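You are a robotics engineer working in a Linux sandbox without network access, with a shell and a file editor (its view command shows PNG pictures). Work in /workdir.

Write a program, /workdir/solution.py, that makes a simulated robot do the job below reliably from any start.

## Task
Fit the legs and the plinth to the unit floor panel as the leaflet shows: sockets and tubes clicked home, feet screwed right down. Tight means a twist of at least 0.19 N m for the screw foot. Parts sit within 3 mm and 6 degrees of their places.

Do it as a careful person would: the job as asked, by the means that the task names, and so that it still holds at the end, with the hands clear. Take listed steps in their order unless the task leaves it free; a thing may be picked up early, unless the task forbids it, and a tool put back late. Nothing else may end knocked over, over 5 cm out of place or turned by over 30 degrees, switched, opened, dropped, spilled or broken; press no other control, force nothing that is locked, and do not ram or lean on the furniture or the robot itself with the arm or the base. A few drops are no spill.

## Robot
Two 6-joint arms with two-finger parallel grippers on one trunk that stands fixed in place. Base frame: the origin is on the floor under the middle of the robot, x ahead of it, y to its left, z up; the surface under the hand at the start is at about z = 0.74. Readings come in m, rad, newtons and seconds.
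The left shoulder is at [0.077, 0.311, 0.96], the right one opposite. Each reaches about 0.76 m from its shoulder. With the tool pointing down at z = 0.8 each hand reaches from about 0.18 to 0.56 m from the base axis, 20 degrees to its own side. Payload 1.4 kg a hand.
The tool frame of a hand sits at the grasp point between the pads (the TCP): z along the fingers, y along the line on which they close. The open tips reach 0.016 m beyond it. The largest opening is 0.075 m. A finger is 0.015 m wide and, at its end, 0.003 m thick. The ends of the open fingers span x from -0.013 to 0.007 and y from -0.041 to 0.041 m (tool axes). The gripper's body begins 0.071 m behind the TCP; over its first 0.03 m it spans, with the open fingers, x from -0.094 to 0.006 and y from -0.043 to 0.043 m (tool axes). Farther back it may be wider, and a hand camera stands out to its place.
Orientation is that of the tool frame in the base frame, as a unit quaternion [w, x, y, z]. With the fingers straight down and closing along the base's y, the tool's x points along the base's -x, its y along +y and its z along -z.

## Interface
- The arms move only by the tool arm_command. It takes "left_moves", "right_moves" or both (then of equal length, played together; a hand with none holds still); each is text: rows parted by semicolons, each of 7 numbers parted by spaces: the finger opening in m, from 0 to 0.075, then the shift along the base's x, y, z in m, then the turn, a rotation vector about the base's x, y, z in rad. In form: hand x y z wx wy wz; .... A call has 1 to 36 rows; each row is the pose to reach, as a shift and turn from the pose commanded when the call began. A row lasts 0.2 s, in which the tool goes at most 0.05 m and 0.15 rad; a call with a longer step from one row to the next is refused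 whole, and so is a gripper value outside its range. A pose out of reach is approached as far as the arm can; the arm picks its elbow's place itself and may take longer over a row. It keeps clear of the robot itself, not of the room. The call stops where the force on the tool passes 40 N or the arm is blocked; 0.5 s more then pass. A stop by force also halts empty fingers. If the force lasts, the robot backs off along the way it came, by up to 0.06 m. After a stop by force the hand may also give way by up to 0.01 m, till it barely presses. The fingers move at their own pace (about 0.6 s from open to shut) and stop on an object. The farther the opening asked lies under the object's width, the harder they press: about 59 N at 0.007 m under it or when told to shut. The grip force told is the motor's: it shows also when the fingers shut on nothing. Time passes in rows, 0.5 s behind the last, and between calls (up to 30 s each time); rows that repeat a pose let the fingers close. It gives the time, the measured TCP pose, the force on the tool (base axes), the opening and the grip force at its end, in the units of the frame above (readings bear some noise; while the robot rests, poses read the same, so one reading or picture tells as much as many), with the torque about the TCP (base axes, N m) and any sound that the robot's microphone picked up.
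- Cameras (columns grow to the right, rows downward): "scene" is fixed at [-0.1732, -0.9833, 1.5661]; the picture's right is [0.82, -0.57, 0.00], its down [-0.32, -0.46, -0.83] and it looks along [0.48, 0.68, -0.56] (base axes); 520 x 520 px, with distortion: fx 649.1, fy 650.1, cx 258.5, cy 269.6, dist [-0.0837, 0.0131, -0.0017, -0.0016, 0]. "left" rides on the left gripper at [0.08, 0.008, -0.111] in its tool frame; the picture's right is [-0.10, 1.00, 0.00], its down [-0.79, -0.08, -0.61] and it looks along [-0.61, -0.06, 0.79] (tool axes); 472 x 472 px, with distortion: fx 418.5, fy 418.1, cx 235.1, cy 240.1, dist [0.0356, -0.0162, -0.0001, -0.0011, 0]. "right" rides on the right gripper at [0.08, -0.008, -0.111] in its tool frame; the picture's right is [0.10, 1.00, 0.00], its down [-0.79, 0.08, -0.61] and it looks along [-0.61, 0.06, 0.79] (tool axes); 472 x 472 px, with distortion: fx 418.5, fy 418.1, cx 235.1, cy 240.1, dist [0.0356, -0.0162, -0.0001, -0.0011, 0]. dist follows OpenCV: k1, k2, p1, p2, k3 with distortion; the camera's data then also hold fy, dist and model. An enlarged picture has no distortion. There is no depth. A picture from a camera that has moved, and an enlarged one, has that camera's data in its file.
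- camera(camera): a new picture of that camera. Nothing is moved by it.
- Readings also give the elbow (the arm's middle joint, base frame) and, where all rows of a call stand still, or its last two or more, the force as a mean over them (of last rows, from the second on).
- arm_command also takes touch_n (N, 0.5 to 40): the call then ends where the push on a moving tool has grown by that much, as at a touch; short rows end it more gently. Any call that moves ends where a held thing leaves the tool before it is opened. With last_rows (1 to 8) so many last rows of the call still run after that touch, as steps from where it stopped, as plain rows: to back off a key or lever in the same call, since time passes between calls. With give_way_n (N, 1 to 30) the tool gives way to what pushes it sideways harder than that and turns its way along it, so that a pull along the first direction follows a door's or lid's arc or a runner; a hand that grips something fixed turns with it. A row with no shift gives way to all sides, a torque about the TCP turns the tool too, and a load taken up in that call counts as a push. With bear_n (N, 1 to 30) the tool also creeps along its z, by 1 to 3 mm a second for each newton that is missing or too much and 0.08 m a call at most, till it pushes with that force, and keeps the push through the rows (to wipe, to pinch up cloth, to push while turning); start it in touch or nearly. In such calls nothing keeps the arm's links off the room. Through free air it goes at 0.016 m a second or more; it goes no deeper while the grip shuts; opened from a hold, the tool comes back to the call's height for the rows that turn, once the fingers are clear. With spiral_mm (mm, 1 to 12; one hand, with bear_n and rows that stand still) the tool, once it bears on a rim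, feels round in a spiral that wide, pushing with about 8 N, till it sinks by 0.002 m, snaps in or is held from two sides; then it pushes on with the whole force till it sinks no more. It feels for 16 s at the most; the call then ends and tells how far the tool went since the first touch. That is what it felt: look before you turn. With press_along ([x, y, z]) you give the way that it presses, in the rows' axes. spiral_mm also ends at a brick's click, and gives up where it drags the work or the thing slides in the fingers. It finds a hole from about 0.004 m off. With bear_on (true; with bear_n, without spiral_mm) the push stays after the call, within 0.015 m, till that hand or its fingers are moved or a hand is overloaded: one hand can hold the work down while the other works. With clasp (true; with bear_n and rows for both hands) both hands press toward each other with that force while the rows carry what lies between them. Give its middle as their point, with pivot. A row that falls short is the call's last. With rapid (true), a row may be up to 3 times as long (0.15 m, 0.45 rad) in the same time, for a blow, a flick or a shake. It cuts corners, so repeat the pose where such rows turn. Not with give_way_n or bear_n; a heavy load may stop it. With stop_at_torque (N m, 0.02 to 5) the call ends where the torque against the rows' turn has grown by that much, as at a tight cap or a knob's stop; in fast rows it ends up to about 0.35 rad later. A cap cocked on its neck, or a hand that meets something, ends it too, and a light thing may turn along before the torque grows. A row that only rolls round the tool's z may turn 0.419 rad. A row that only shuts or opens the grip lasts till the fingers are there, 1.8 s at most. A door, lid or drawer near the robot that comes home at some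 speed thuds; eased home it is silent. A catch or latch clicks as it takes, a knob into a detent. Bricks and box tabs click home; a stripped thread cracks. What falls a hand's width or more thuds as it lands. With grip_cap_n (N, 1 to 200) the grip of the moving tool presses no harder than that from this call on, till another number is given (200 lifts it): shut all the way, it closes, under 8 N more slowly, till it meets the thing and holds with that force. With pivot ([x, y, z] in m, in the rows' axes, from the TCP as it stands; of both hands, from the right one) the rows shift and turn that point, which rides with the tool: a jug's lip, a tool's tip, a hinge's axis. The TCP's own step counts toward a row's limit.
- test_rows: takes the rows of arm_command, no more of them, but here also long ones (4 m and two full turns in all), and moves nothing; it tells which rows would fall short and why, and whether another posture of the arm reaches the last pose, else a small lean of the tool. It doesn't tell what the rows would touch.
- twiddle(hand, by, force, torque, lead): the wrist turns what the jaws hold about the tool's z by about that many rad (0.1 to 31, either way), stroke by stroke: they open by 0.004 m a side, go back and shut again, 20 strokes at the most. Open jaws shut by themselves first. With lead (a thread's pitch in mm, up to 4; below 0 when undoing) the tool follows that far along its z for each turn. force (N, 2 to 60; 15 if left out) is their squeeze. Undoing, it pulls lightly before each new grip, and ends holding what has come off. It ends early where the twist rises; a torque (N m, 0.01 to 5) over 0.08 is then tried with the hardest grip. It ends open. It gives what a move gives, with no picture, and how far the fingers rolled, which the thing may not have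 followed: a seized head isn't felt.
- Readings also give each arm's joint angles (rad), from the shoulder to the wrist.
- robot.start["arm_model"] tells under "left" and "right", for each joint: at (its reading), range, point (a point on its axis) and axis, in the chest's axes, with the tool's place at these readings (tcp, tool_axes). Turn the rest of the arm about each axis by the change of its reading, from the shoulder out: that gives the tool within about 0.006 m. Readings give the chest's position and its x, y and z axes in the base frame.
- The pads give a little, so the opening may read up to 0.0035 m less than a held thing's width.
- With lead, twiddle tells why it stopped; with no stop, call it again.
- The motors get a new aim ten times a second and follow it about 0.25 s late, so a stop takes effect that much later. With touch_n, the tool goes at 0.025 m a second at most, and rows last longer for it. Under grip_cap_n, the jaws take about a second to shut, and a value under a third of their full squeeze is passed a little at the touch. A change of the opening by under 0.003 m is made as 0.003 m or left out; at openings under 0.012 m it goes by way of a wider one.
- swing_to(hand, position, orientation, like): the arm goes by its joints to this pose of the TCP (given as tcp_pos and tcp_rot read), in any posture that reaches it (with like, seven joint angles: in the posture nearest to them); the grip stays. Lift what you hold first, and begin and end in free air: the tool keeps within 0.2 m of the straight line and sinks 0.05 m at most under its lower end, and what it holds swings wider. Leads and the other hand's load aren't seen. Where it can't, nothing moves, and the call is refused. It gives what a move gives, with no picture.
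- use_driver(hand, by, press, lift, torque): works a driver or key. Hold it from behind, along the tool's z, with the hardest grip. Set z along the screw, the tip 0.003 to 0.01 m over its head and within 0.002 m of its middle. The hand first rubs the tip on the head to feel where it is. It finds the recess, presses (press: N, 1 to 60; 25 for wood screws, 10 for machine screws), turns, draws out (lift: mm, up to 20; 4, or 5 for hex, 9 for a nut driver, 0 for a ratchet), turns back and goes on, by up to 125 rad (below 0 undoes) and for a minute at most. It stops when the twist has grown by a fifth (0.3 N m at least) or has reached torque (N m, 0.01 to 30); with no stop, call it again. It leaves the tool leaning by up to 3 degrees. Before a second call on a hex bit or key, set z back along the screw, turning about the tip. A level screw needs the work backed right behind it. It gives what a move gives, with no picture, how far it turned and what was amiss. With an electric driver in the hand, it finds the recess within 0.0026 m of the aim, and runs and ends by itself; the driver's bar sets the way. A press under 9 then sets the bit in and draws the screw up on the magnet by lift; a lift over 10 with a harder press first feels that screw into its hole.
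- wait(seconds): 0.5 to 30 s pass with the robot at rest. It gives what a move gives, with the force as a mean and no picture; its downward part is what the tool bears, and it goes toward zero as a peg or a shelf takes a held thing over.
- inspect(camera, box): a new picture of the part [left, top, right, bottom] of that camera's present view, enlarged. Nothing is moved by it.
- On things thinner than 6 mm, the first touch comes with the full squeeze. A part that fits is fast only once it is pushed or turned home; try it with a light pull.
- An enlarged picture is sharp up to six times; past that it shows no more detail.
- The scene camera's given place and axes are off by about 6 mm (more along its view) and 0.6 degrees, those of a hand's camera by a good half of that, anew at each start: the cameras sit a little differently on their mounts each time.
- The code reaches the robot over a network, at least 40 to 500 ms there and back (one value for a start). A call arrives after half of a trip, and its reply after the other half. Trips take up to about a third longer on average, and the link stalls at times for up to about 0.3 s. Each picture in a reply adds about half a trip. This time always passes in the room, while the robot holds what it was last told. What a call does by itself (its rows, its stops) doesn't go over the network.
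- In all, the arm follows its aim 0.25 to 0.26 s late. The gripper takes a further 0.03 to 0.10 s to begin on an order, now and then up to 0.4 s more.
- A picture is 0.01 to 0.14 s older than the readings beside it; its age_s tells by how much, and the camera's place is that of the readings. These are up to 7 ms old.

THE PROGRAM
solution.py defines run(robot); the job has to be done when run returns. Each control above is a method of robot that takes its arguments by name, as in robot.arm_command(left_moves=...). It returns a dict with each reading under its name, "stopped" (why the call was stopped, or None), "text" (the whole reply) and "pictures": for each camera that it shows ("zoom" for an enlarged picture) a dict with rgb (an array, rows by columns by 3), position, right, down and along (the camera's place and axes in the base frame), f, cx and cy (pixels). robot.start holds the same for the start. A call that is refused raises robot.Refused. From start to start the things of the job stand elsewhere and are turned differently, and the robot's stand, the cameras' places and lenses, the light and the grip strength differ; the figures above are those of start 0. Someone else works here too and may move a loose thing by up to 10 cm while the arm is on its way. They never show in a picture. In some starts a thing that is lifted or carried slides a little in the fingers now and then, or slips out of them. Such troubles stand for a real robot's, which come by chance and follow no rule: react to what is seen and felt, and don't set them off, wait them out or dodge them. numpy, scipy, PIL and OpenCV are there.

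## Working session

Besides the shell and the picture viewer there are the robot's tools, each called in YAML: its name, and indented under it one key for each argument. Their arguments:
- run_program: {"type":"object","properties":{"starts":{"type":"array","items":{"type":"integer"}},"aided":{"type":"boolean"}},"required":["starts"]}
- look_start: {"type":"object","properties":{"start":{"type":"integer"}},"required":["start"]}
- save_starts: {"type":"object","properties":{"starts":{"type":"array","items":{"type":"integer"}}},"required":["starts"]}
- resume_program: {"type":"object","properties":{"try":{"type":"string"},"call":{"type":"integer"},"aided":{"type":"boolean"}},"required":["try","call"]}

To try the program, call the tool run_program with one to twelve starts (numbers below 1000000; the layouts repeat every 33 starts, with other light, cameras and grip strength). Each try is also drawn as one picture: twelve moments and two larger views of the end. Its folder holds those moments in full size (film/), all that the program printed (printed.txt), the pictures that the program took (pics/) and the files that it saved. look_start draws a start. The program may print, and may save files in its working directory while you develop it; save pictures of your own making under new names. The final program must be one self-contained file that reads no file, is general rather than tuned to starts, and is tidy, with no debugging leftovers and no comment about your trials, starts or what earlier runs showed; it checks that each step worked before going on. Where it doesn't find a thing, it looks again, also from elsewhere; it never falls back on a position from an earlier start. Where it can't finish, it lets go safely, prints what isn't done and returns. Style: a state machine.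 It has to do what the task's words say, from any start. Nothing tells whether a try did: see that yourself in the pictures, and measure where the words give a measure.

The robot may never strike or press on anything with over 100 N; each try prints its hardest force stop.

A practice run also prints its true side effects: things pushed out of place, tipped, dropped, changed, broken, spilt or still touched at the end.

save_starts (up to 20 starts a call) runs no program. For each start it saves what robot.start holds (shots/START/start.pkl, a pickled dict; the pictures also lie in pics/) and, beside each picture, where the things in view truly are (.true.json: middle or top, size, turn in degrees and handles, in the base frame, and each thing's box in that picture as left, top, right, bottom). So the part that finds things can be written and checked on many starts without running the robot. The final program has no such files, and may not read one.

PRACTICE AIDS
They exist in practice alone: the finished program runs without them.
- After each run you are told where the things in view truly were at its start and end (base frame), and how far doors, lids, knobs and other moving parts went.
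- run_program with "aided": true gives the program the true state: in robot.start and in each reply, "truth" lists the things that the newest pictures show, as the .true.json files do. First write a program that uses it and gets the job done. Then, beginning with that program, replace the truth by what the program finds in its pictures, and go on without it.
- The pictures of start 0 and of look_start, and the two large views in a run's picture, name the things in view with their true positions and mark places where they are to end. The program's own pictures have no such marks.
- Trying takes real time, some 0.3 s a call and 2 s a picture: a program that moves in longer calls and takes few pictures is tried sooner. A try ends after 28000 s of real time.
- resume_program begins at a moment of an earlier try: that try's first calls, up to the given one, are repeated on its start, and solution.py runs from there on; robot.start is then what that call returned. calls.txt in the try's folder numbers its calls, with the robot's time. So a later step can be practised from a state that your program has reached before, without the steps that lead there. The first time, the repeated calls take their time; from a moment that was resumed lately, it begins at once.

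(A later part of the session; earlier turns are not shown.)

```bash
cd /workdir; cat src/90_job.py src/65_calibration.py src/75_screwing.py
```

```text
# ---------------------------------------------------------------- the job

STEPS = [(kind, hole) for kind, count in ((SOCKET, 4), (TUBE, 4), (CLIP, 2), (FOOT, 4), (PLINTH, 1)) for hole in range(count)]
CLOSING = ["finish", "release", "withdraw", "report"]
MOST_PLANS, MOST_SETBACKS, MOST_NUDGES = 16, 9, 4


class Job:
    """A state machine: each state is a method that returns the name of the next."""

    def __init__(self, robot):
        self.rig = Rig(robot)
        self.state, self.step, self.nudges = "calibrate", STEPS[0], 0
        self.move = self.dragging = self.carry = self.doubtful = None
        self.views, self.plans, self.setbacks = [], dict.fromkeys(STEPS, 0), dict.fromkeys(STEPS, 0)

    def advance(self):
        try:
            self.state = getattr(self, self.state)()
        except (Setback, self.rig.robot.Refused, ValueError, IndexError) as setback:
            print(f"{self.state}: {setback}")
            say("SETBACK", self.state, setback, "" if isinstance(setback, Setback) else traceback.format_exc())  # dev
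            if getattr(setback, "where", None) is not None:
                self.doubtful = setback.where
            self.setbacks[self.step] += 1
            if self.state in CLOSING:
                self.state = CLOSING[CLOSING.index(self.state) + 1]
            else:
                self.state = "recover" if self.setbacks[self.step] < MOST_SETBACKS else "finish"

    def undone(self):
        return [step for step in STEPS if not any(part.home for part in self.rig.fitted(*step))]

    def calibrate(self):
        rig, unseen = self.rig, [Thing(UNSEEN, shift()), Thing(UNSEEN_WALL, shift())]
        rig.things, self.views = rig.things[:1] + unseen, []
        for arm in rig.arms:
            arm.opening = 0.012
            views = rig.sweep(arm)
            rig.balance(arm.name, views)
            self.views += views
        table = Map(0.005, TABLE + 0.018)
        panel = moved(table.match(table.wood(self.views), PANEL.pieces[0].half[:2], np.arange(0, 180, 4) * DEG)[1], table.height * UP)
        points = origin(panel) + np.column_stack(grid((-0.03, 0.02), (-0.05, 0, 0.05), [0]))
        for arm in rig.arms[::-1]:
            self.views += rig.tour(arm, varied(viewpoints(arm, points, (0.26, 0.42), rig.things, 3000, margin=0.012), 12))
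        panel, errors = calibrate(rig.arms, self.views, panel)
        say("calibrated", origin(panel).round(3), round(heading(panel) / DEG), len(errors), np.percentile(errors, [50, 90]).round(1))  # dev
        rig.panel = Thing(PANEL, panel)
        rig.things = rig.obstacles(*unseen) + [rig.panel, Thing(ROOM, shift(*origin(rig.panel.pose)[:2], TABLE))]
        self.table = (origin(rig.panel.pose)[:2] + (0.07, 0), (0.27, 0.64))
        return "survey"

    def survey(self):
        rig, unseen = self.rig, Thing(UNSEEN, shift())
        area = self.table if self.doubtful is None else (self.doubtful[:2], (0.17, 0.17))
        spots = Map(0.04, TABLE + 0.018, area[0], np.array(area[1]) - 0.02).points.reshape(-1, 3)
        rig.things.append(unseen)
        try:
            views = self.views + rig.cover(spots, self.views, 4, rig.arms)
        finally:
            rig.things.remove(unseen)
        former = [thing for thing in rig.things if thing.kind.tone not in (None, "wood") and not thing.seat
                  and np.all(np.abs(thing.middle[:2] - area[0]) < np.array(area[1]) - 0.04)]
        rig.things = rig.obstacles(*former) + (find_boards(views, area, rig.panel.pose) if self.views else [])
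        wanted = {kind: sum(step[0] is kind for step in STEPS) - sum(thing.kind is kind for thing in rig.things) for kind, _ in STEPS}
        found = find_things(views, area, rig.things, wanted, former, self.doubtful)
        for tube in (thing for thing in found if thing.kind is TUBE):
            tell_ends(tube, views, [thing for thing in found if thing is not tube])
        say("survey", len(views), sum(wanted.values()) - len(found), "missing", [(thing.kind.name, round(lean_of(thing.pose) / DEG)) for thing in found])  # dev
        if KEEP and sum(wanted.values()) > len(found): dump((views, area, rig.things, wanted, found), f"survey_{SPY.n:04d}.pkl")  # dev
        rig.things += found
        self.views, self.doubtful = [], None
        return "choose"

    def choose(self):
        rig = self.rig
        if not self.undone():
            return "finish"
        self.step = kind, hole = self.undone()[0]
        self.plans[self.step] += 1
        if self.plans[self.step] > MOST_PLANS:
            return "finish"
        if rig.fitted(kind, hole):
            return "screw"
        if not rig.loose(kind):
            raise Setback(f"no {kind.name} is in sight")
        if kind is PLINTH:
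            return "check_clips"
        task = (rig.arms, rig.loose(kind), rig.seat(kind, hole), rig.panel.pose, rig.things)
        self.move = plan_move(*task, "source")
        self.dragging = None if self.move or kind is not TUBE else plan_drag(rig.arms, rig.loose(kind), rig.things)
        if self.dragging:
            return "drag"
        self.move = self.move or plan_move(*task, "cramped source")
        if not self.move:
            raise Setback(f"no {kind.name} can be brought to its seat")
        say("MOVE", kind.name, hole, self.move.arm.name, self.move.part.middle.round(2), round(lean_of(self.move.part.pose) / DEG), "tilt", round(lean_of(self.move.part.pose @ self.move.grip @ spin("x", np.pi)) / DEG), "final" if self.move.final else ("rest", origin(self.move.goal).round(2), round(lean_of(self.move.goal) / DEG)), round(self.move.cost, 1))  # dev
        return "take"

    def drag(self):
        say("DRAG", self.dragging[0].name, origin(self.dragging[1]).round(3), origin(self.dragging[2]).round(3))  # dev
        drag(self.rig, *self.dragging)
        self.doubtful = origin(self.dragging[-1])
        return "survey"

    def take(self):
        if not take(self.rig, self.move):
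            return "choose"
        return "insert" if self.move.final else "set_down"

    def set_down(self):
        set_down(self.rig, self.move.arm, None if self.move.final else self.move.goal)
        return "choose"

    def insert(self):
        rig, arm, (kind, hole) = self.rig, self.move.arm, self.step
        tool = best_tool(rig, arm, rig.seat(kind, hole), SEATS[kind][1] + HOVER, FUSSY)
        if tool is None:
            return "set_down"
        say("  fitting tilt", round(lean_of(tool @ spin("x", np.pi)) / DEG))  # dev
        fitting = Fitting(rig, arm, hole, tool)
        fitting.feel_in()
        fitting.send_home()
        return "choose"

    def screw(self):
        arm = screw_down(self.rig, self.rig.fitted(*self.step)[0])
        self.rig.find_panel([arm])
        verdict(self.rig, arm, self.rig.fitted(*self.step)[0])  # dev
        return "choose"

    def check_clips(self):
        rig = self.rig
        for clip in rig.fitted(CLIP):
            sight_clip(rig, clip)
        look_at_plinth(rig, rig.loose(PLINTH)[0])
        return "take_plinth" if abs(worst_turn(rig)) < CLIP_LEEWAY or blocks_clips(rig, rig.loose(PLINTH)[0]) else "turn_clip"

    def turn_clip(self):
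        arm = turn_clip(self.rig, max(self.rig.fitted(CLIP), key=lambda clip: abs(turn_of(self.rig, clip))))
        self.rig.find_panel([arm])
        return "choose"

    def take_plinth(self):
        plinth = self.rig.loose(PLINTH)[0]
        self.carry = plan_carry(self.rig, plinth)
        say("CARRY", describe(self.carry))  # dev
        self.carry.take(plinth)
        if self.carry.final:
            return "hang_plinth"
        self.carry.lower(self.carry.goal)
        return "choose"

    def hang_plinth(self):
        self.carry.stand(self.carry.hang())
        self.nudges = 0
        return "check_plinth"

    def check_plinth(self):
        rig, plinth = self.rig, self.carry.plinth
        misses = np.array([sight_pin(rig, hole, plinth)[1] for hole in (0, 1)])
        plinth.pose = rig.seat(PLINTH, 0) @ shift(*misses.mean(0))
        for clip in rig.fitted(CLIP):
            clip.pose = rig.seat(*clip.seat) @ spin("z", -misses[clip.seat[1], 0] / EYE[0, 1])
            sight_clip(rig, clip)
        if norm(misses - eye_offsets(rig)).max() > 0.0075 or np.abs(misses[:, 1]).max() > 0.0045 or self.nudges > MOST_NUDGES:
            raise Setback("the plinth is not at its seat with its pins in the eyes", plinth.middle)
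        if abs(misses[:, 0].mean()) > 0.0016 + 0.0002 * self.nudges:
            return "nudge_plinth"
        plinth.seat, plinth.home = self.step, True
        return "choose"

    def nudge_plinth(self):
        self.nudges += 1
        set_straight(self.rig, self.carry.plinth)
        return "check_plinth"

    def recover(self):
        rig = self.rig
        if not rig.panel:
            return "calibrate"
        holders = [arm for arm in rig.arms if arm.load]
        again = self.setbacks[self.step] % 3 > 0
        if holders and holders[0].load.kind is PLINTH:
            if again and self.carry.final and len(holders) == len(self.carry.grips):
                return "hang_plinth"
            self.empty_hands()
            return "recover"
        for arm in rig.arms:
            rig.back_off(arm)
        rig.find_panel([arm for arm in rig.arms if not arm.load])
        if holders and again and self.move.final:
            return "insert"
        self.empty_hands()
        return "choose" if holders else "survey"

    def empty_hands(self):
        for arm in self.rig.arms:
            if arm.load and arm.load.kind is PLINTH:
                self.carry.lower(parking(self.rig) if self.carry.final else self.carry.goal)
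            elif arm.load:
                set_down(self.rig, arm)

    def finish(self):
        self.empty_hands()
        return "withdraw"

    def release(self):
        for arm in self.rig.arms:
            if arm.load:
                put_down_here(self.rig, arm)
        return "withdraw"

    def withdraw(self):
        for arm in self.rig.arms:
            self.rig.back_off(arm)
        for arm in self.rig.arms:
            self.rig.park(arm)
        return "report"

    def report(self):
        names = [f"{kind.name} {hole + 1}" for kind, hole in self.undone()]
        print("not done: " + ", ".join(names) if names else "legs and plinth are fitted")
        say("END", names[:1], sum(self.setbacks.values()), "setbacks")  # dev
        return "done"


def run(robot):
    job = Job(robot)
    while job.state != "done":
        job.advance()
# ---------------------------------------------------------------- calibration on the panel

def varied(postures, count):
    """So many of the postures, as unlike each other as can be."""
    scaled = postures / (postures.std(0) + 1e-6)
    chosen = [int(np.argmin(norm(scaled - scaled.mean(0))))]
    while len(chosen) < min(count, len(postures)):
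        chosen.append(int(np.argmax(norm(scaled[:, None] - scaled[chosen]).min(1))))
    return postures[chosen]


def sight_panel(view, panel, reaches):
    """The panel's pose as one view shows it."""
    return Fit([view], PANEL, panel, [0.015] * 3 + [0.05] * 3, reaches, pivot=origin(view.pose))


def rough_panel(view, panel):
    """The panel's pose in a view whose camera may point several degrees amiss."""
    light, warmth = view.tones(view.rgb[::4, ::4])
    evidence = np.clip((warmth - 0.22) * 8, -1, 1) * (light > 0.35) * (view.hidden()[::4, ::4] == 0)
    best = (-np.inf, panel)
    for roll in np.array([-5, 0, 5]) * DEG:
        rolled = twisted(panel, np.r_[0, 0, 0, roll * axis_of(view.pose, "z")], origin(view.pose))
        stencil = view.silhouette([Thing(PANEL, rolled)])[::4, ::4].astype(np.float32)
        scores = cv2.matchTemplate(np.pad(evidence, 18).astype(np.float32), stencil, cv2.TM_CCORR)
        down, right = (np.array(np.unravel_index(np.argmax(scores), scores.shape)) - 18) * 4 / view.focal
        turn = right * axis_of(view.pose, "y") - down * axis_of(view.pose, "x")
        best = max(best, (scores.max(), twisted(rolled, np.r_[0, 0, 0, turn], origin(view.pose))), key=lambda b: b[0])
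    return best[1]


def adjust(arms, sightings, panel):
    """Sets the arms' offsets, sag and camera mounts so that all sightings agree on one panel, and returns its pose."""
    spread = np.concatenate([[0.03] * 2 + [0.1]] + [np.r_[np.array([2, 2, 2, 2, 2, 2.5]) * DEG, [0.004] * 3,
                             [0.3 * DEG] * 3, np.array([0.03, 0.15, 0.3, 0.6]) * DEG]] * len(arms))
    usual_flex = np.array([0.05, 0.05, 1.0, 0.7]) * DEG
    noise = np.diag([0.001] * 3 + [0.003] * 3) ** 2
    batches = []
    for arm in arms:
        own = [(view, fit) for view, fit in sightings if view.arm is arm]
        whiten = [np.linalg.cholesky(np.linalg.inv(np.linalg.inv(fit.information + np.eye(6)) + noise)).T for _, fit in own]
        batches.append((np.array([view.read for view, _ in own]), np.array([view.lag for view, _ in own]),
                        np.array([inverse(fit.pose) @ view.pose for view, fit in own]), np.array(whiten)))

    def apply(values):
        values = values * spread
        for arm, own in zip(arms, values[3:].reshape(len(arms), -1)):
            arm.offset, arm.flex[1:5] = own[:6], usual_flex + own[12:]
            arm.mount = twisted(arm.given_mount, own[6:12], origin(arm.given_mount))
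        return twisted(panel, np.r_[values[:2], 0, 0, 0, values[2]], origin(panel))

    def misfits(values):
        pose = apply(values)
        return [np.einsum("kij,kj->ki", whiten, between(pose @ seen, arm.forward(arm.true(read, lag)) @ arm.mount))
                for arm, (read, lag, seen, whiten) in zip(arms, batches)]

    values, trust = np.zeros(len(spread)), np.ones(len(sightings))
    for _ in range(4):
        values = least_squares(lambda v: np.r_[(np.vstack(misfits(v)) * trust[:, None]).ravel(), v], values, max_nfev=4).x
        errors = norm(np.vstack(misfits(values)))
        trust = 1 / np.hypot(1, errors / max(4.0, np.median(errors)))**2
    return apply(values), errors


def calibrate(arms, views, panel):
    """Calibrates the arms on views of the panel. Returns its pose and the views that agree with it."""
    sightings = []
    for view in views:
        rough = rough_panel(view, panel)
        sightings.append([sight_panel(view, rough @ spin("z", turn), (24, 16, 10, 8, 5, 3, 2)) for turn in (0, np.pi)])
    way = int(np.argmax(np.sum([[fit.matched for fit in pair] for pair in sightings], 0)))
    panel, fits = panel @ spin("z", way * np.pi), [pair[way] for pair in sightings]
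    for _ in range(2):
        good = [(view, fit) for view, fit in zip(views, fits) if fit.matched > 60 and fit.share > 0.45]
        if min(sum(view.arm is arm for view, _ in good) for arm in arms) < 5:
            raise Setback("the panel was seen too seldom")
        panel, errors = adjust(arms, good, panel)
        for view in views:
            view.aim()
        fits = [sight_panel(view, panel, (10, 6, 3, 2)) for view in views]
    return panel, errors
# ---------------------------------------------------------------- screwing a foot down

TIGHT = 0.19
WRIST_FRICTION = 0.17


def plan_strokes(rig, foot):
    """The arm, the grip and the number of steps of YAWS by which it can turn the foot clockwise from there."""
    grips = GRIPS[FOOT][0]
    styles = np.flatnonzero(lean_of(grips[0] @ spin("x", np.pi)) < 46 * DEG)
    able = Station(rig.arms, foot, rig.obstacles(foot), "rest").taking[..., styles] < 2.0
    runs = np.cumprod([np.roll(able, k, 1) for k in range(20)], 0).sum(0) - 1
    merit = np.log(np.maximum(runs, 0.01)) - 2 * lean_of(grips[0, styles] @ spin("x", np.pi)) ** 2
    hand, turn, style = np.unravel_index(np.argmax(merit), merit.shape)
    if runs[hand, turn, style] < 1:
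        raise Setback("the foot cannot be reached for turning")
    return rig.arms[hand], grips[turn, styles[style]], runs[hand, turn, style] * 10 * DEG


def swivel(rig, arm, part, grip, start, end, pace, **options):
    """Takes the hand round the part's axis. Returns the angle reached, and whether the twist stopped it."""
    angles = np.linspace(start, end, int(abs(end - start) / pace) + 2)[1:]
    reply = rig.move({arm: arm.solve(part.pose @ spin("z", angles) @ grip)[0]}, **options)
    if "crack" in reply["text"]:
        print("a thread cracked")
    reached = end + wrapped(heading(inverse(part.pose) @ arm.tool @ inverse(grip)) - end)
    return reached, bool(reply["stopped"])


def try_twist(rig, arm, foot, grip, start):
    """Leans on the foot by small turns, for as long as it offers resistance. Returns the angle reached."""
    angle = start
    for ahead in np.arange(2, 20, 1.5):
        angle = swivel(rig, arm, foot, grip, angle, start - ahead * DEG, 2 * DEG)[0]
        foot.home = arm.torque[2] > WRIST_FRICTION + 1.5 * TIGHT
        say("  check", arm.torque, round(-angle / DEG, 1), foot.home)  # dev
        if foot.home or ahead > 3 and arm.torque[2] < WRIST_FRICTION + 0.02:
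            break
    return angle


def turn_on(rig, arm, foot, grip, stroke):
    """One stroke with the foot held, slow toward the end of the thread. Returns the angle reached."""
    free, angle = 2 * np.pi * (THREAD_LENGTH / THREAD_PITCH - 0.12) - foot.turned, 0.0
    while angle > 10 * DEG - stroke and not foot.home:
        fast = free + angle > 10 * DEG
        end, pace, limit = (min(stroke, free), 7 * DEG, 0.5) if fast else (min(stroke, 12 * DEG - angle), 2.5 * DEG, 0.25)
        before, (angle, stopped) = angle, swivel(rig, arm, foot, grip, angle, -end, pace, stop_at_torque=limit)
        say("  stroke", round(-angle / DEG), "of", round(foot.turned / DEG), stopped, arm.torque, ((origin(arm.tool @ inverse(grip)) - origin(foot.pose)) * 1e3).round(1))  # dev
        if stopped or arm.torque[2] > WRIST_FRICTION + 0.05:
            angle = try_twist(rig, arm, foot, grip, angle)
        if angle > before - DEG:
            break
    return angle


def screw_down(rig, foot):
    """Turns the foot stroke by stroke until it resists with more than the twist asked for. Returns the arm used."""
    arm, grip, stroke = plan_strokes(rig, foot)
    say("  strokes", arm.name, round(stroke / DEG), "tilt", round(lean_of(grip @ spin("x", np.pi)) / DEG))  # dev
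    arm.opening = OPEN
    rig.travel(arm, arm.solve(way_out(foot.pose @ grip, LIFT)[1])[0])
    view, tube = rig.look(arm), rig.fitted(TUBE, foot.seat[1])[0]
    fit = best_fit([view], FOOT, foot.pose, [0.003, 0.003, 0.0007, 0.002, 0.002, 0],
                   [thing for thing in rig.obstacles(foot, tube) if thing.kind.tone == "black"])
    say("  foot", (between(foot.pose, fit.pose) * 1e3).round(1), fit.matched, round(fit.share, 2))  # dev
    keep("foot", view, [Thing(FOOT, fit.pose)])  # dev
    if fit.share > 0.45:
        rig.place_panel(moved(rig.panel.pose, origin(fit.pose) - origin(foot.pose)))
    reach_for(rig, arm, foot.pose @ grip)
    while not foot.home:
        rig.settle(arm, foot.pose @ grip, 0.0025)
        arm.push = np.zeros(6)
        rig.set_jaws({arm: 0.0})
        if arm.width < 0.02:
            rig.things.remove(foot)
            let_go(rig, arm, OPEN, LIFT)
            raise Setback("the foot is not in its tube", tube.middle)
        if abs(arm.width - 0.0535) > 0.004 or foot.turned > 4 * np.pi * THREAD_LENGTH / THREAD_PITCH:
            let_go(rig, arm, OPEN, LIFT)
            raise Setback("the foot does not screw down")
        arm.push = np.r_[-3 * UP, np.cross(origin(foot.pose) - origin(arm.tool), -3 * UP)]
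        angle = turn_on(rig, arm, foot, grip, stroke - 6 * DEG)
        foot.turned -= angle
        left = max(THREAD_LENGTH - THREAD_PITCH * foot.turned / (2 * np.pi), 0) * (not foot.home)
        foot.pose[2, 3] = rig.seat(*foot.seat)[2, 3] + left
        rig.set_jaws({arm: OPEN})
        arm.push = None
        if not foot.home:
            swivel(rig, arm, foot, grip, angle, 0.0, 7 * DEG)
    rig.slide(arm, *way_out(arm.tool, LIFT))
    return arm
```

```bash
cd /workdir; cat runs/051_start64/printed.txt | head -40; grep -nE "SETBACK|MOVE|survey|calibrated|END|DRAG" runs/051_start64/trace.txt | cut -c1-220
```

```text
calibrate: the panel was seen too seldom
calibrate: the panel was seen too seldom
calibrate: the panel was seen too seldom
choose: no clip is in sight
choose: no clip is in sight
choose: no clip is in sight
choose: no clip is in sight
choose: no clip is in sight
take: something is in the right hand's way
take: a part slipped out of the right hand
screw: the foot does not screw down
screw: the foot does not screw down
screw: the foot does not screw down
screw: the foot does not screw down
screw: the foot does not screw down
screw: the foot does not screw down
screw: the foot does not screw down
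not done: foot 3, foot 4, plinth 1
1:[75 136s] SETBACK calibrate the panel was seen too seldom 
2:[149 283s] SETBACK calibrate the panel was seen too seldom 
3:[223 416s] SETBACK calibrate the panel was seen too seldom 
4:[297 553s] calibrated [ 0.562 -0.12   0.758] -92 29 [1.5 3.3]
10:[338 634s] survey 56 1 missing [('plinth', 1), ('socket', 0), ('socket', 0), ('socket', 30), ('foot', 0), ('socket', 0), ('foot', 59), ('tube', 1), ('foot', 1), ('foot', 0), ('tube', 90), ('tube', 90), ('tube', 91), (
11:[338 634s] MOVE socket 0 right [ 0.52 -0.42  0.77] 0 tilt 35 final 2.5000
28:[367 704s] MOVE socket 1 right [ 0.53 -0.33  0.77] 0 tilt 20 final 0.9000
49:[395 753s] MOVE socket 2 left [0.58 0.32 0.76] 0 tilt 15 final 0.7000
66:[422 806s] MOVE socket 3 right [0.5  0.09 0.76] 30 tilt 35 final 0.7000
85:[452 865s] MOVE tube 0 right [0.41 0.19 0.79] 1 tilt 39 final 3.1000
106:[480 920s] MOVE tube 1 right [0.39 0.13 0.76] 90 tilt 30 ('rest', array([ 0.53, -0.12,  0.76]), 0) 2.1000
114:[497 959s] MOVE tube 1 right [ 0.54 -0.12  0.81] 0 tilt 20 final 1.0000
132:[521 1006s] MOVE tube 2 right [ 0.39 -0.31  0.76] 90 tilt 40 ('rest', array([0.41, 0.12, 0.74]), 0) 2.2000
140:[538 1042s] MOVE tube 2 left [0.42 0.12 0.79] 0 tilt 20 final 0.9000
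158:[564 1097s] MOVE tube 3 right [ 0.39 -0.45  0.76] 91 tilt 41 ('rest', array([ 0.41, -0.34,  0.74]), 0) 2.1000
166:[580 1136s] MOVE tube 3 right [ 0.42 -0.34  0.79] 0 tilt 0 final 0.2000
185:[605 1184s] MOVE clip 0 left [0.41 0.   0.75] 0 tilt 10 ('rest', array([0.4 , 0.12, 0.74]), 0) 1.7000
192:[621 1227s] MOVE clip 0 right [0.41 0.12 0.75] 0 tilt 40 final 3.9000
206:[646 1282s] SETBACK choose no clip is in sight 
209:[695 1384s] survey 20 1 missing [('plinth', 1), ('foot', 0), ('foot', 59), ('foot', 1)]
210:[695 1384s] SETBACK choose no clip is in sight 
213:[741 1477s] survey 20 1 missing [('plinth', 1), ('foot', 0), ('foot', 59), ('foot', 1)]
214:[741 1477s] SETBACK choose no clip is in sight 
217:[789 1579s] survey 20 1 missing [('plinth', 1), ('foot', 0), ('foot', 59), ('foot', 1)]
218:[789 1579s] SETBACK choose no clip is in sight 
221:[837 1686s] survey 20 1 missing [('plinth', 1), ('foot', 0), ('foot', 59), ('foot', 1)]
222:[837 1686s] SETBACK choose no clip is in sight 
225:[885 1789s] survey 20 0 missing [('plinth', 1), ('foot', 0), ('foot', 59), ('foot', 1), ('clip', 0)]
226:[885 1789s] MOVE clip 1 right [ 0.41 -0.6   0.75] 0 tilt 25 final 2.0000
256:[925 1862s] MOVE foot 0 right [ 0.38 -0.21  0.76] 0 tilt 40 final 3.3000
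319:[1078 2172s] MOVE foot 1 left [0.44 0.32 0.76] 1 tilt 6 ('rest', array([0.42, 0.12, 0.74]), 0) 0.1000
326:[1095 2205s] MOVE foot 1 right [0.42 0.12 0.76] 0 tilt 25 final 1.7000
379:[1218 2474s] MOVE foot 2 right [ 0.75 -0.43  0.76] 0 tilt 66 ('rest', array([ 0.43, -0.35,  0.75]), 59) 11.3000
384:[1245 2542s] SETBACK take something is in the right hand's way 
387:[1280 2610s] survey 14 0 missing [('foot', 1)]
388:[1280 2610s] MOVE foot 2 right [ 0.75 -0.43  0.76] 1 tilt 66 ('rest', array([ 0.43, -0.35,  0.75]), 59) 14.6000
394:[1295 2660s] SETBACK take a part slipped out of the right hand 
397:[1328 2733s] survey 13 0 missing [('foot', 59)]
398:[1328 2733s] MOVE foot 2 left [0.72 0.19 0.76] 59 tilt 54 ('rest', array([0.42, 0.11, 0.75]), 59) 6.2000
405:[1347 2801s] MOVE foot 2 left [0.42 0.13 0.76] 59 tilt 34 final 1.7000
407:[1349 2807s] MOVE foot 2 left [0.43 0.13 0.76] 57 tilt 33 final 1.8000
879:[1908 3885s] SETBACK screw the foot does not screw down 
882:[1955 3981s] survey 20 0 missing [('plinth', 1), ('foot', 59)]
886:[1968 4006s] SETBACK screw the foot does not screw down 
889:[2017 4107s] survey 20 0 missing [('plinth', 1), ('foot', 59)]
893:[2026 4126s] SETBACK screw the foot does not screw down 
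896:[2075 4229s] survey 20 0 missing [('plinth', 1), ('foot', 59)]
900:[2084 4250s] SETBACK screw the foot does not screw down 
903:[2131 4358s] survey 20 0 missing [('plinth', 1), ('foot', 59)]
907:[2146 4386s] SETBACK screw the foot does not screw down 
910:[2193 4484s] survey 20 0 missing [('plinth', 1), ('foot', 59)]
914:[2206 4510s] SETBACK screw the foot does not screw down 
917:[2253 4604s] survey 20 0 missing [('plinth', 1), ('foot', 59)]
921:[2263 4625s] SETBACK screw the foot does not screw down 
922:[2264 4630s] END ['foot 3'] 17 setbacks
```

```bash
cd /workdir; cat src/60_rig.py src/72_fitting.py src/70_handling.py
```

```text
# ---------------------------------------------------------------- moving and looking

class Rig:
    """Both arms with their cameras, and what is known of the things around them."""

    def __init__(self, robot):
        self.robot = robot
        self.arms = [Arm(name, robot.start) for name in ("right", "left")]
        self.casts = {"right": 0.3, "left": 0.3}
        self.frames = {name: picture["rgb"].shape[:2] for name, picture in robot.start["pictures"].items()}
        self.latest = {}
        self.panel, self.clicks = None, 0
        self.things = [Thing(PLATFORM, shift())]

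    def other(self, arm):
        return self.arms[1 - self.arms.index(arm)]

    def obstacles(self, *left_out):
        return [thing for thing in self.things if thing not in left_out]

    def loose(self, kind):
        return [thing for thing in self.things if thing.kind is kind and thing.seat is None]

    def fitted(self, kind=None, hole=None):
        return [thing for thing in self.things if thing.seat and kind in (None, thing.kind) and hole in (None, thing.seat[1])]

    def seat(self, kind, hole):
        return self.panel.pose @ (PLINTH_SEAT if kind is PLINTH else shift(*HOLES[hole] + SEATS[kind][0] * UP))

    def place_panel(self, pose):
        """Takes a new pose of the panel, and with it of all that is fitted to it."""
        change = shift(*origin(pose)[:2], self.panel.pose[2, 3]) @ spin("z", heading(pose)) @ inverse(self.panel.pose)
        for thing in [self.panel] + self.fitted():
            thing.pose = change @ thing.pose

    def resting(self, arm):
        return np.array([0.45 * arm.side, -0.2, 0.25, 1.35, 0, 0])

    def park(self, arm):
        if np.abs(arm.joints - self.resting(arm)).max() > 0.2:
            self.travel(arm, self.resting(arm), hold=0, alone=False)

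    def move(self, paths, hold=2, **options):
        reply = drive(self.robot, paths, hold, **options)
        self.clicks += "snap" in reply["text"] or "click" in reply["text"]
        for arm in paths:
            if arm.load and arm.width < arm.held_width - 0.005:
                where, arm.load = origin(arm.tool), None
                raise Setback(f"a part slipped out of the {arm.name} hand", where)
        return reply

    def slide(self, arm, *tools, step=0.012, hold=2):
        """Goes straight from pose to pose."""
        path = np.vstack([glide(start, end, step) for start, end in zip((arm.tool,) + tools, tools)])
        return self.move({arm: arm.solve(path)[0]}, hold)

    def back_off(self, arm):
        """Draws the hand away from what it is close to."""
        arm.push = None
        tools = way_out(arm.tool, LIFT)
        if clearance(arm, arm.joints, self.things, load=arm.load) < 0.015 and arm.solve(np.array(tools))[1].min() > 0:
            self.slide(arm, *tools)

    def set_jaws(self, openings, **options):
        for arm, opening in openings.items():
            arm.opening = opening
        reply = self.robot.arm_command(**{arm.name + "_moves": as_rows(arm.opening, np.zeros((1, 6))) for arm in openings},
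                                       **options)
        for arm in openings:
            arm.note(reply)

    def travel(self, arm, goal, hold=2, alone=True):
        """Goes to the joint angles through free air, slowly at the end so that no joint coasts."""
        if alone:
            self.park(self.other(arm))
        for _ in range(4):
            path = route(arm, goal, self.things + [arm_as_thing(self.other(arm))], 100)
            if path is None:
                self.back_off(arm)
                continue
            last_step = goal - np.vstack([arm.joints, path])[-2]
            if not self.move({arm: np.vstack([path[:-1], goal - np.outer((0.45, 0.15, 0), last_step)])}, hold)["stopped"]:
                return
        raise Setback(f"no free way for the {arm.name} arm")

    def settle(self, arm, tool, within=0.0007):
        """Nudges the arm until the tool is at the pose."""
        for _ in range(3):
            miss = between(arm.tool, tool)
            if norm(miss[:3]) < within and norm(miss[3:]) < 12 * within:
                break
            self.move({arm: arm.solve(tool)[0]})

    def look(self, arm, at=None, field=0.14):
        """A picture by the arm's camera; or an enlarged one that spans so wide a field at a point."""
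        box = np.array([0, 0, *self.frames[arm.name][::-1]])
        if at is not None:
            whole = self.latest[arm.name]
            seen = place(inverse(arm.tool @ arm.mount), at[None])[0]
            half = np.clip(whole.focal * field / 2 / seen[2], 45, box[2] / 2)
            middle = np.clip(whole.centre + whole.focal * seen[:2] / seen[2], half, box[2:] - half)
            box = np.r_[middle - half, middle + half].round()
        picture = self.robot.inspect(camera=arm.name, box=[int(edge) for edge in box])["pictures"]["zoom"]
        view = View(picture, arm, self.casts[arm.name])
        if at is None:
            self.latest[arm.name] = view
        else:
            view.white = whole.white
        return view

    def can_travel(self, arm, goal):
        return route(arm, goal, self.things + [arm_as_thing(self.other(arm))]) is not None

    def tour(self, arm, postures):
        """A picture from each posture to which there is a way, nearest first."""
        postures, views = list(postures), []
        while postures:
            self.park(self.other(arm))
            goal = postures.pop(int(np.argmin([norm(joints - arm.joints) for joints in postures])))
            if self.can_travel(arm, goal):
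                self.travel(arm, goal)
                views.append(self.look(arm))
        return views

    def peer(self, points, distances, facing=np.zeros(3)):
        """A picture by a free hand that shows as many of the points as can be, and looks about the given way."""
        options = []
        for arm in (arm for arm in self.arms if not arm.load):
            other = self.other(arm)
            things = self.things + [arm_as_thing(other, None if other.load else self.resting(other))]
            solid = [thing for thing in self.things if thing.kind.tone in ("black", "navy")] + things[-1:]
            for joints in viewpoints(arm, points, distances, things, 4000, margin=0.015)[:120]:
                camera = arm.forward(joints) @ arm.mount
                merit = (self.latest[arm.name].would_show(camera, points, solid).mean() - 0.02 * norm(joints - arm.joints)
                         + 0.6 * unit(points.mean(0) - origin(camera)) @ facing)
                options.append((merit, arm, joints))
        for _, arm, joints in sorted(options, key=lambda option: -option[0])[:20]:
            if not self.other(arm).load:
                self.park(self.other(arm))
            if self.can_travel(arm, joints):
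                self.travel(arm, joints, alone=False)
                return self.look(arm)
        raise Setback("no place to look from")

    def sweep(self, arm):
        """Pictures of the table ahead of the arm, from heights that are safe whatever stands there."""
        postures = []
        for bearing, out in itertools.product((-40, -10, 20), (0.24, 0.4)):
            tools = (shift(*arm.base[:2], 0.955) @ spin("z", bearing * DEG * arm.side) @ shift(out)
                     @ pointing(0, np.arange(-0.4, 0.5, 0.05)))
            joints, room = arm.solve(tools)
            postures.append(joints[np.argmax(room > 0.08)])
        return self.tour(arm, postures)

    def cover(self, points, views, times, arms, worth=0.015, farthest=0.55):
        """More pictures, until each of the points has been seen from so many sides, or no picture is worth while."""
        options = [(view.arm, None, view.pose, view) for view in views]
        for arm in arms:
            sample = self.latest[arm.name]
            near = points[norm(points - arm.base) < 0.85]
            postures = viewpoints(arm, near, (0.22, farthest - 0.05), self.things, margin=0.015)[:250] if len(near) else []
            options += [(arm, joints, arm.forward(joints) @ arm.mount, sample) for joints in postures]
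        rays = np.array([points - origin(pose) for _, _, pose, _ in options])
        solid = [thing for thing in self.things if thing.kind in (PLINTH, TUBE)]
        seen = np.array([sample.would_show(pose, points, solid) for _, _, pose, sample in options]) & (norm(rays) < farthest)
        rays, fresh, counts, chosen = rays / norm(rays)[..., None], seen.copy(), np.zeros(len(points)), []
        for turn in range(len(views) + 20):
            gains = fresh @ np.maximum(times - counts, 0)
            best = turn if turn < len(views) else int(np.argmax(gains))
            if turn >= len(views):
                if gains[best] <= worth * len(points):
                    break
                chosen.append(options[best])
            counts += fresh[best]
            fresh &= ~(seen[best] & (np.sum(rays * rays[best], -1) > np.cos(15 * DEG)))
        return [view for arm in arms for view in self.tour(arm, [joints for own, joints, _, _ in chosen if own is arm])]

    def find_panel(self, arms):
        """Takes the panel's pose afresh from wide views."""
        half, views = PANEL.pieces[0].half[:2], []
        table = Map(0.004, TABLE + 0.018, origin(self.panel.pose), (0.33, 0.33))
        for around, turn, times, least in ((0.0, 40, 1, 0.78), (0.0, 40, 2, 0.7), (0.1, 80, 2, 0.45)):
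            points = np.column_stack(grid(*np.linspace(-half - around, half + around, 6).T, [0]))
            views += self.cover(place(self.panel.pose, points), views, times, arms, 0.08)
            rough = table.match(table.wood(views), half, heading(self.panel.pose) + np.arange(-turn, turn + 1, 2) * DEG)[1]
            options = []
            for start, favour in ((self.panel.pose, 0.05), (moved(rough, table.height * UP), 0)):
                legs = [Thing(part.kind, start @ inverse(self.panel.pose) @ part.pose) for part in self.fitted()]
                found = Thing(PANEL, Fit(views, PANEL, start, [0.01, 0.01, 0, 0, 0, 0.04], (16, 10, 6, 4, 3), legs).pose)
                options.append((agreement(found, views, legs) + favour, found))
            quality, found = max(options, key=lambda option: option[0])
            say("  find_panel", len(views), (between(self.panel.pose, found.pose) * 1e3).round(1), [round(option[0], 2) for option in options])  # dev
            for view in views: keep(f"wide{views.index(view)}", view, [found])  # dev
            if quality > least:
                return self.place_panel(found.pose)
        raise Setback("the panel is not in sight")

    def balance(self, name, views):
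        self.casts[name] = colour_cast(views)
        for view in views:
            view.cast = self.casts[name]
# ---------------------------------------------------------------- seating a part

CUP = Kind("socket in the panel", "black", SOCKET.pieces[1:])
POST = Kind("socket with its tube", "black", CUP.pieces + [Drum(16, 20, 104.8)])


class Search:
    """Where to try for a hole, given the places at which a pin did not go in."""

    def __init__(self, spread, capture=0.0016):
        self.spread, self.capture, self.misses = spread, capture, []

    def best(self, expected=(0, 0), doubt=0.0):
        off = np.stack(np.meshgrid(*[np.arange(-26, 27) * 0.0005] * 2, indexing="ij"), -1)
        odds = np.exp(-0.5 * np.sum(off * (off @ np.linalg.inv(doubt + np.eye(2) * self.spread ** 2)), -1)) + 0.01
        for miss in self.misses:
            odds *= 1 - 0.8 * np.exp(-(norm(expected + off - miss) / self.capture) ** 4)
        return expected + off.reshape(-1, 2)[np.argmax(cv2.GaussianBlur(odds, (0, 0), 2))]


class Fitting:
    """Brings a hand's load into its seat, while the other hand's camera watches from the side.

    mouth: where the holding arm's readings have the load's tip as it enters the seat. doubt: the covariance of that.
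    """

    def __init__(self, rig, arm, hole, tool):
        self.rig, self.arm, self.hole, self.part, self.watcher = rig, arm, hole, arm.load, None
        self.kind, self.depth, self.clicks_before = arm.load.kind, SEATS[arm.load.kind][1], rig.clicks
        self.end = shift(z=self.kind.corners[:, 2].min())
        self.turn = inverse(rig.seat(self.kind, hole)) @ tool @ self.part.pose
        self.mouth, self.doubt = self.modelled_mouth(), np.diag([0.005, 0.005, 0.002]) ** 2

    def modelled_mouth(self):
        return origin(self.rig.seat(self.kind, self.hole) @ self.end) + self.depth * UP

    @property
    def tip(self):
        return origin(self.arm.tool @ self.part.pose @ self.end)

    @property
    def sunk(self):
        return self.mouth[2] - self.tip[2]

    @property
    def clicked(self):
        return self.rig.clicks > self.clicks_before

    def tool_at(self, height, spot=None):
        """The tool pose with the load upright and its tip so high over the mouth, or over another spot."""
        pose = self.rig.seat(self.kind, self.hole) @ self.turn
        pose[:3, 3] = np.append(self.mouth[:2] if spot is None else spot, self.mouth[2] + height)
        return pose @ inverse(self.part.pose @ self.end)

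    def believe(self, mouth, doubt):
        """Weighs a new measure of the mouth against the ones before; one that is far off counts less."""
        news = mouth - self.mouth
        doubt = doubt * max(1.0, news @ np.linalg.solve(self.doubt + doubt, news) / 8)
        gain = self.doubt @ np.linalg.inv(self.doubt + doubt)
        self.mouth, self.doubt = self.mouth + gain @ news, self.doubt - gain @ self.doubt + np.eye(3) * 0.0003 ** 2

    def sight(self, views):
        """Measures the way from the load's tip to the mouth in views from one place. Returns whether the seat showed.

        The watcher's views also tell where the panel lies and how the load leans.
        """
        rig, arm, tip, aside = self.rig, self.arm, self.tip, views[0].arm is self.watcher
        load, leeway = Thing(self.kind, arm.tool @ self.part.pose), [0.003, 0.003, 0.002, 0.002, 0.002, 0.008]
        around = [hand_as_thing(arm)] * aside + [thing for thing in rig.things if thing.kind.tone in ("black", "grey")
                                                 and (thing.kind is CLIP or thing not in rig.fitted(hole=self.hole))]
        if aside:
            panel = best_fit(views[:1], PANEL, rig.panel.pose, leeway, around + rig.fitted() + [load], self.modelled_mouth())
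            say("  panel", (between(rig.panel.pose, panel.pose) * 1e3).round(1), panel.matched, round(panel.share, 2))  # dev
            if panel.share > 0.5 and panel.matched > 70:
                rig.place_panel(panel.pose)
        base, mouth = rig.panel, self.modelled_mouth()
        if self.kind is not SOCKET:
            base = Thing(CUP if self.kind is TUBE else POST, rig.seat(SOCKET, self.hole))
        seat = best_fit(views, base.kind, base.pose, leeway, around + [load], mouth)
        held = best_fit(views, self.kind, load.pose, [0.003] * 3 + [0.015] * 3, around + [base] * (base is not rig.panel), tip)
        seen_tip, seen_mouth = origin(held.pose @ self.end), place(seat.pose @ inverse(base.pose), mouth[None])[0]
        before = self.mouth  # dev
        shows = seat.share > 0.4 and seat.matched > 11
        if shows and held.share > 0.3:
            ray = unit(tip - origin(views[0].pose))
            self.believe(tip + seen_mouth - seen_tip,
                         seat.doubt + held.doubt + np.eye(3) * 0.0004 ** 2 + np.outer(ray, ray) * 0.005 ** 2)
            if aside:
                self.part.pose = inverse(arm.tool) @ moved(held.pose, tip - seen_tip)
        say("  sight", "side" if aside else "own ", "seat", seat.matched, round(seat.share, 2), "held", held.matched, round(held.share, 2), (between(load.pose, held.pose)[3:] / DEG).round(1), "meas", ((tip + seen_mouth - seen_tip - before) * 1e3).round(1), "upd", ((self.mouth - before) * 1e3).round(1), "sd", (np.sqrt(np.diag(self.doubt)) * 1e3).round(1))  # dev
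        for view in views: keep(("side" if aside else "own") + str(views.index(view)), view, [Thing(base.kind, seat.pose), Thing(self.kind, held.pose)])  # dev
        return shows

    def watch(self):
        return bool(self.watcher) and self.sight([self.rig.look(self.watcher), self.rig.look(self.watcher, self.tip)])

    def post_watcher(self):
        """Takes the other hand to where it sees tip and mouth across the holder's line of sight, and is not in the way."""
        rig, arm, watcher = self.rig, self.arm, self.rig.other(self.arm)
        watcher.opening = OPEN
        tools = np.array([arm.tool, self.tool_at(-self.depth), way_out(self.tool_at(HOVER), 0)[1]])
        things = rig.things + [arm_as_thing(arm, joints) for joints in arm.solve(tools)[0]]
        postures = viewpoints(watcher, self.mouth, (0.22, 0.48), things, 5000, (0.0, -0.22), 0.012)
        cameras = watcher.forward(postures) @ watcher.mount
        sights = self.mouth - origin(cameras)
        merits = (norm(np.cross(unit(sights), unit(self.mouth - origin(arm.tool @ arm.mount)))) - 1.5 * norm(sights)
                  - 4 * (unit(sights)[:, 2] + 0.6) ** 2)
        rings = place(YAWS[::4], np.array([(0.016, 0, 0), (0.028, 0, 0.012), (0.02, 0, -0.015)])).reshape(-1, 3)
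        points = np.vstack([self.mouth + rings, self.tip + rings, place(rig.panel.pose, 1.4 * HOLES)])
        solid = [hand_as_thing(arm)] + [thing for thing in rig.things if thing.kind in (TUBE, FOOT, PLINTH)
                                        and thing not in rig.fitted(hole=self.hole)]
        best = sorted(np.argsort(-merits)[:60], key=lambda k: -merits[k]
                      - 2 * rig.latest[watcher.name].would_show(cameras[k], points, solid).mean())
        for joints in postures[best[:3]]:
            if rig.can_travel(watcher, joints):
                rig.travel(watcher, joints, alone=False)
                self.watcher = watcher
                return

    def aloft(self):
        """Joint angles that hold the load over its seat, so that both can be seen."""
        joints, room = self.arm.solve(np.array([self.tool_at(height) for height in (0.022, 0.017, 0.012)]))
        return joints[np.argmax(np.minimum(room, 0.02))]

    def feel_in(self):
        """Looks, dabs the load on the rim and slides it there toward the hole, over and over, until it sinks in."""
        rig, arm, search = self.rig, self.arm, Search(0.0013)
        rig.travel(arm, self.aloft())
        self.post_watcher()
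        for _ in range(8):
            own = sight_load(rig, arm)
            if not any([self.watch(), self.sight([own])]):
                raise Setback("the panel is not where it was")
            aim = search.best(self.mouth[:2], self.doubt[:2, :2])
            rig.slide(arm, self.tool_at(HOVER, aim), step=0.006)
            say("  hover", ((self.tip[:2] - aim) * 1e3).round(1), arm.lag.round(1))  # dev
            arm.push = np.zeros(6)
            for slid in range(3):
                rig.slide(arm, self.tool_at(-0.008 - 0.001 * slid, aim), step=0.004)
                if 0.002 < self.sunk < 0.006:
                    self.watch()
                say("  peck" if not slid else "  slide", "aim", ((aim - self.mouth[:2]) * 1e3).round(1), "at", ((self.tip - self.mouth)[:2] * 1e3).round(1), "sunk", round(self.sunk * 1e3, 1), arm.force)  # dev
                if self.clicked or self.sunk > 0.0045 and norm((self.tip - self.mouth)[:2]) < 0.01:
                    return
                if self.sunk > 0.0045:
                    break
                if self.sunk < 0.0018:
                    self.believe(self.tip, np.diag([1.0, 1.0, 0.001]) ** 2)
                    search.misses.append(self.tip[:2])
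                wish = search.best(self.mouth[:2], self.doubt[:2, :2])
                aim = aim + wish - self.tip[:2] + 0.0015 * unit(wish - self.tip[:2])
            rig.slide(arm, self.tool_at(HOVER, self.tip[:2]), step=0.005, hold=0)
            arm.push = None
            rig.slide(arm, arm.forward(self.aloft()))
        raise Setback(f"the {self.kind.name} did not go in")

    def press(self, tool, force):
        """Pushes the load straight down."""
        arm = self.arm
        arm.push = np.r_[-force * UP, np.cross(origin(tool @ self.part.pose) - origin(tool), -force * UP)]
        self.rig.move({arm: arm.solve(tool)[0]})
        say("  press", force, "sunk", round(self.sunk * 1e3, 1), "lean", round(lean_of(arm.tool @ arm.load.pose) / DEG, 1), arm.force)  # dev

    def send_home(self):
        """Lowers the load, presses it until it clicks if it is one that does, and lets go; a foot is left on its thread."""
        rig, arm, part, spot = self.rig, self.arm, self.part, self.tip[:2]
        short = THREAD_LENGTH * (self.kind is FOOT)
        rig.park(rig.other(arm))
        if self.kind in (CLIP, FOOT):
            rig.slide(arm, self.tool_at(short - self.depth - 0.004, spot), step=0.008)
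            say("  lowered", round((self.sunk - self.depth + short) * 1e3, 1), arm.force)  # dev
            seated = self.sunk > 0.93 * (self.depth - short) - 0.002
        else:
            tool = self.tool_at(-self.depth, spot)
            rig.slide(arm, tool, step=0.005)
            for force in (10, 16, 21, 25, 29, 33):
                if not self.clicked:
                    self.press(tool, force)
            self.press(tool, 0)
            seated = self.clicked
        if not seated:
            rig.slide(arm, self.tool_at(HOVER, spot), step=0.008)
            raise Setback(f"the {self.kind.name} did not go home")
        seat = rig.seat(self.kind, self.hole)
        part.pose = moved(seat @ spin("z", heading(inverse(seat) @ arm.tool @ part.pose)), short * UP)
        part.seat, part.home = (self.kind, self.hole), self.kind is not FOOT
        rig.things.append(part)
        let_go(rig, arm, opening_for(arm.held_width), LIFT if self.kind is FOOT else self.depth + HOVER)
        verdict(rig, arm, part)  # dev
# ---------------------------------------------------------------- taking and leaving a part

def relocate(rig, view, part):
    """Takes the part's pose from a close view."""
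    others = in_front(rig.obstacles(part), view, part.middle)
    fit = best_fit([view], part.kind, part.pose, freedom(part, 0.004), others)
    if part.kind is CLIP:
        turned = [Fit([view], CLIP, fit.pose @ spin("z", turn * DEG), freedom(part, 0.004), (10, 6, 3, 2), others)
                  for turn in range(20, 360, 20)]
        fit = max([fit] + turned, key=lambda other: other.matched + 6 * (other is fit))
    say("  relocate", part.kind.name, (between(part.pose, fit.pose) * 1e3).round(0), fit.matched, round(fit.share, 2))  # dev
    keep("relocate", view, [Thing(part.kind, fit.pose)])  # dev
    if fit.share < (0.45 if part.kind.tone == "black" else 0.3):
        raise Setback(f"the {part.kind.name} is not where it was", part.middle)
    part.pose = fit.pose


def sight_load(rig, arm):
    """Takes a picture, and from it how the load sits in the fingers."""
    view, load = rig.look(arm), arm.load
    others = [thing for thing in rig.things if thing.kind.tone == load.kind.tone]
    fit = best_fit([view], load.kind, view.tool @ load.pose, [0.002] * 3 + [0.02] * 3, others, origin(view.tool))
    say("  in hand", (between(view.tool @ load.pose, fit.pose) * 1e3).round(1), fit.matched, round(fit.share, 2))  # dev
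    keep("hand", view, [Thing(load.kind, fit.pose)])  # dev
    if fit.share > 0.3:
        load.pose = inverse(view.tool) @ fit.pose
    return view


def reach_for(rig, arm, tool):
    """Lowers the open hand to the pose, where it may brush something."""
    above = way_out(tool, LIFT)[0]
    for _ in range(3):
        rig.slide(arm, above)
        rig.settle(arm, above, 0.003)
        arm.push = np.zeros(6)
        rig.slide(arm, tool, step=0.007)
        rig.settle(arm, tool, 0.002)
        say("  reach", (between(tool, arm.tool) * 1e3).round(1))  # dev
        if norm(origin(tool) - origin(arm.tool)) < 0.0045:
            return
        rig.slide(arm, way_out(arm.tool, LIFT)[0], hold=0)
        arm.push = None
    arm.failures.append(tool)
    raise Setback(f"something is in the {arm.name} hand's way", origin(tool))


def take(rig, move):
    """Picks the part up. Returns False, with the part left alone, if a close look calls for another plan."""
    arm, part = move.arm, move.part
    arm.opening = move.opening
    rig.travel(arm, arm.solve(way_out(part.pose @ move.grip, LIFT)[1])[0])
    view, planned = rig.look(arm), part.pose
    relocate(rig, view, part)
    change, tool = between(planned, part.pose), part.pose @ move.grip
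    if (part.kind is TUBE and tell_ends(part, [view], rig.obstacles(part)) or norm(change[:3]) > 0.008
            or norm(change[3:]) > 12 * DEG or arm.solve(tool)[1] < 0.005):
        return False
    reach_for(rig, arm, tool)
    rig.set_jaws({arm: 0.0}, grip_cap_n=int(move.squeeze))
    say("  shut", round(arm.width, 4), (between(tool, arm.tool) * 1e3).round(1), arm.force)  # dev
    if not move.width - 0.006 < arm.width < move.width + 0.004:
        let_go(rig, arm, move.opening, LIFT)
        arm.failures.append(tool)
        raise Setback(f"the {part.kind.name} was missed", part.middle)
    aside = inverse(arm.tool) @ tool
    aside[1, 3] = 0.0
    rig.things.remove(part)
    arm.load, arm.held_width, part.pose = part, arm.width, aside @ inverse(move.grip)
    risen = moved(arm.tool, (LIFT + 0.005) * UP)
    rig.slide(arm, risen, hold=0)
    arm.push = None
    rig.slide(arm, way_out(risen, 0)[1])
    sight_load(rig, arm)
    return True


def drag(rig, arm, start, end):
    """Draws a thing along between the open fingers."""
    arm.opening = DRAG_OPENING
    rig.travel(arm, arm.solve(way_out(start, LIFT)[1])[0])
    reach_for(rig, arm, start)
    rig.slide(arm, end, step=0.003)
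    let_go(rig, arm, DRAG_OPENING, LIFT)


def let_go(rig, arm, opening, rise):
    """Opens the fingers and draws the hand clear."""
    arm.load = None
    rig.set_jaws({arm: opening}, grip_cap_n=FIRM)
    risen, out = way_out(arm.tool, rise)
    rig.slide(arm, risen, hold=0)
    arm.push = None
    rig.slide(arm, out)


def best_tool(rig, arm, poses, rise, fussy):
    """The easiest tool pose that puts the load at one of the poses, turned about its axis if it is round; or None."""
    turns = YAWS[:1] if arm.load.kind is CLIP else spin("z", np.arange(0, 360, 5) * DEG)
    tools = (np.reshape(poses, (-1, 1, 4, 4)) @ turns @ inverse(arm.load.pose)).reshape(-1, 4, 4)
    costs = effort(arm, tools, rise, rig.things, opening_for(arm.held_width), fussy, 0.2)
    return tools[np.argmin(costs)] if np.isfinite(costs).any() else None


def set_down(rig, arm, rest=None):
    """Leaves the load at a pose in which it rests; or else wherever and however that is easiest.

    If the fingers stand out below it, it is let go from a little higher.
    """
    part = arm.load
    anywhere = rests_at(part.kind, free_spots(rig.arms, rig.panel.pose, rig.things), (0,) + LEANING_RESTS[part.kind])
    for gap, rests in itertools.product((0, 0.004, 0.01), (rest, anywhere)):
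        tool = None if rests is None else best_tool(rig, arm, shift(z=gap) @ np.reshape(rests, (-1, 4, 4)), LIFT, 1.0)
        if tool is not None:
            break
    else:
        raise Setback(f"no place for the {part.kind.name}")
    rest = moved(tool @ part.pose, -gap * UP)
    rig.travel(arm, arm.solve(way_out(tool, LIFT)[1])[0])
    sight_load(rig, arm)
    tool = moved(rest, gap * UP) @ inverse(part.pose)
    rig.slide(arm, moved(tool, LIFT * UP), moved(tool, 0.01 * UP))
    arm.push = np.zeros(6)
    rig.slide(arm, moved(tool, -0.004 * UP), step=0.004)
    say("  down", (between(tool, arm.tool) * 1e3).round(1), arm.force)  # dev
    part.pose = moved(rest, (origin(arm.tool @ part.pose) - origin(rest)) * (1, 1, 0))
    if part.kind is FOOT and lean_of(rest) < 20 * DEG:
        part.pose = FOOT.resting(*origin(part.pose)[:2], place(rest, FOOT.corners)[:, 2].min())
    rig.things.append(part)
    let_go(rig, arm, opening_for(arm.held_width), LIFT)


def put_down_here(rig, arm):
    """Lowers the load onto whatever is below it, and lets go."""
    for _ in range(12):
        gap = clearance(arm, arm.joints, rig.obstacles(*rig.loose(PLINTH)), load=arm.load)
        if gap < 0.002 or rig.slide(arm, moved(arm.tool, -gap * UP), step=0.006)["stopped"]:
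            break
    let_go(rig, arm, opening_for(arm.held_width), LIFT)
```

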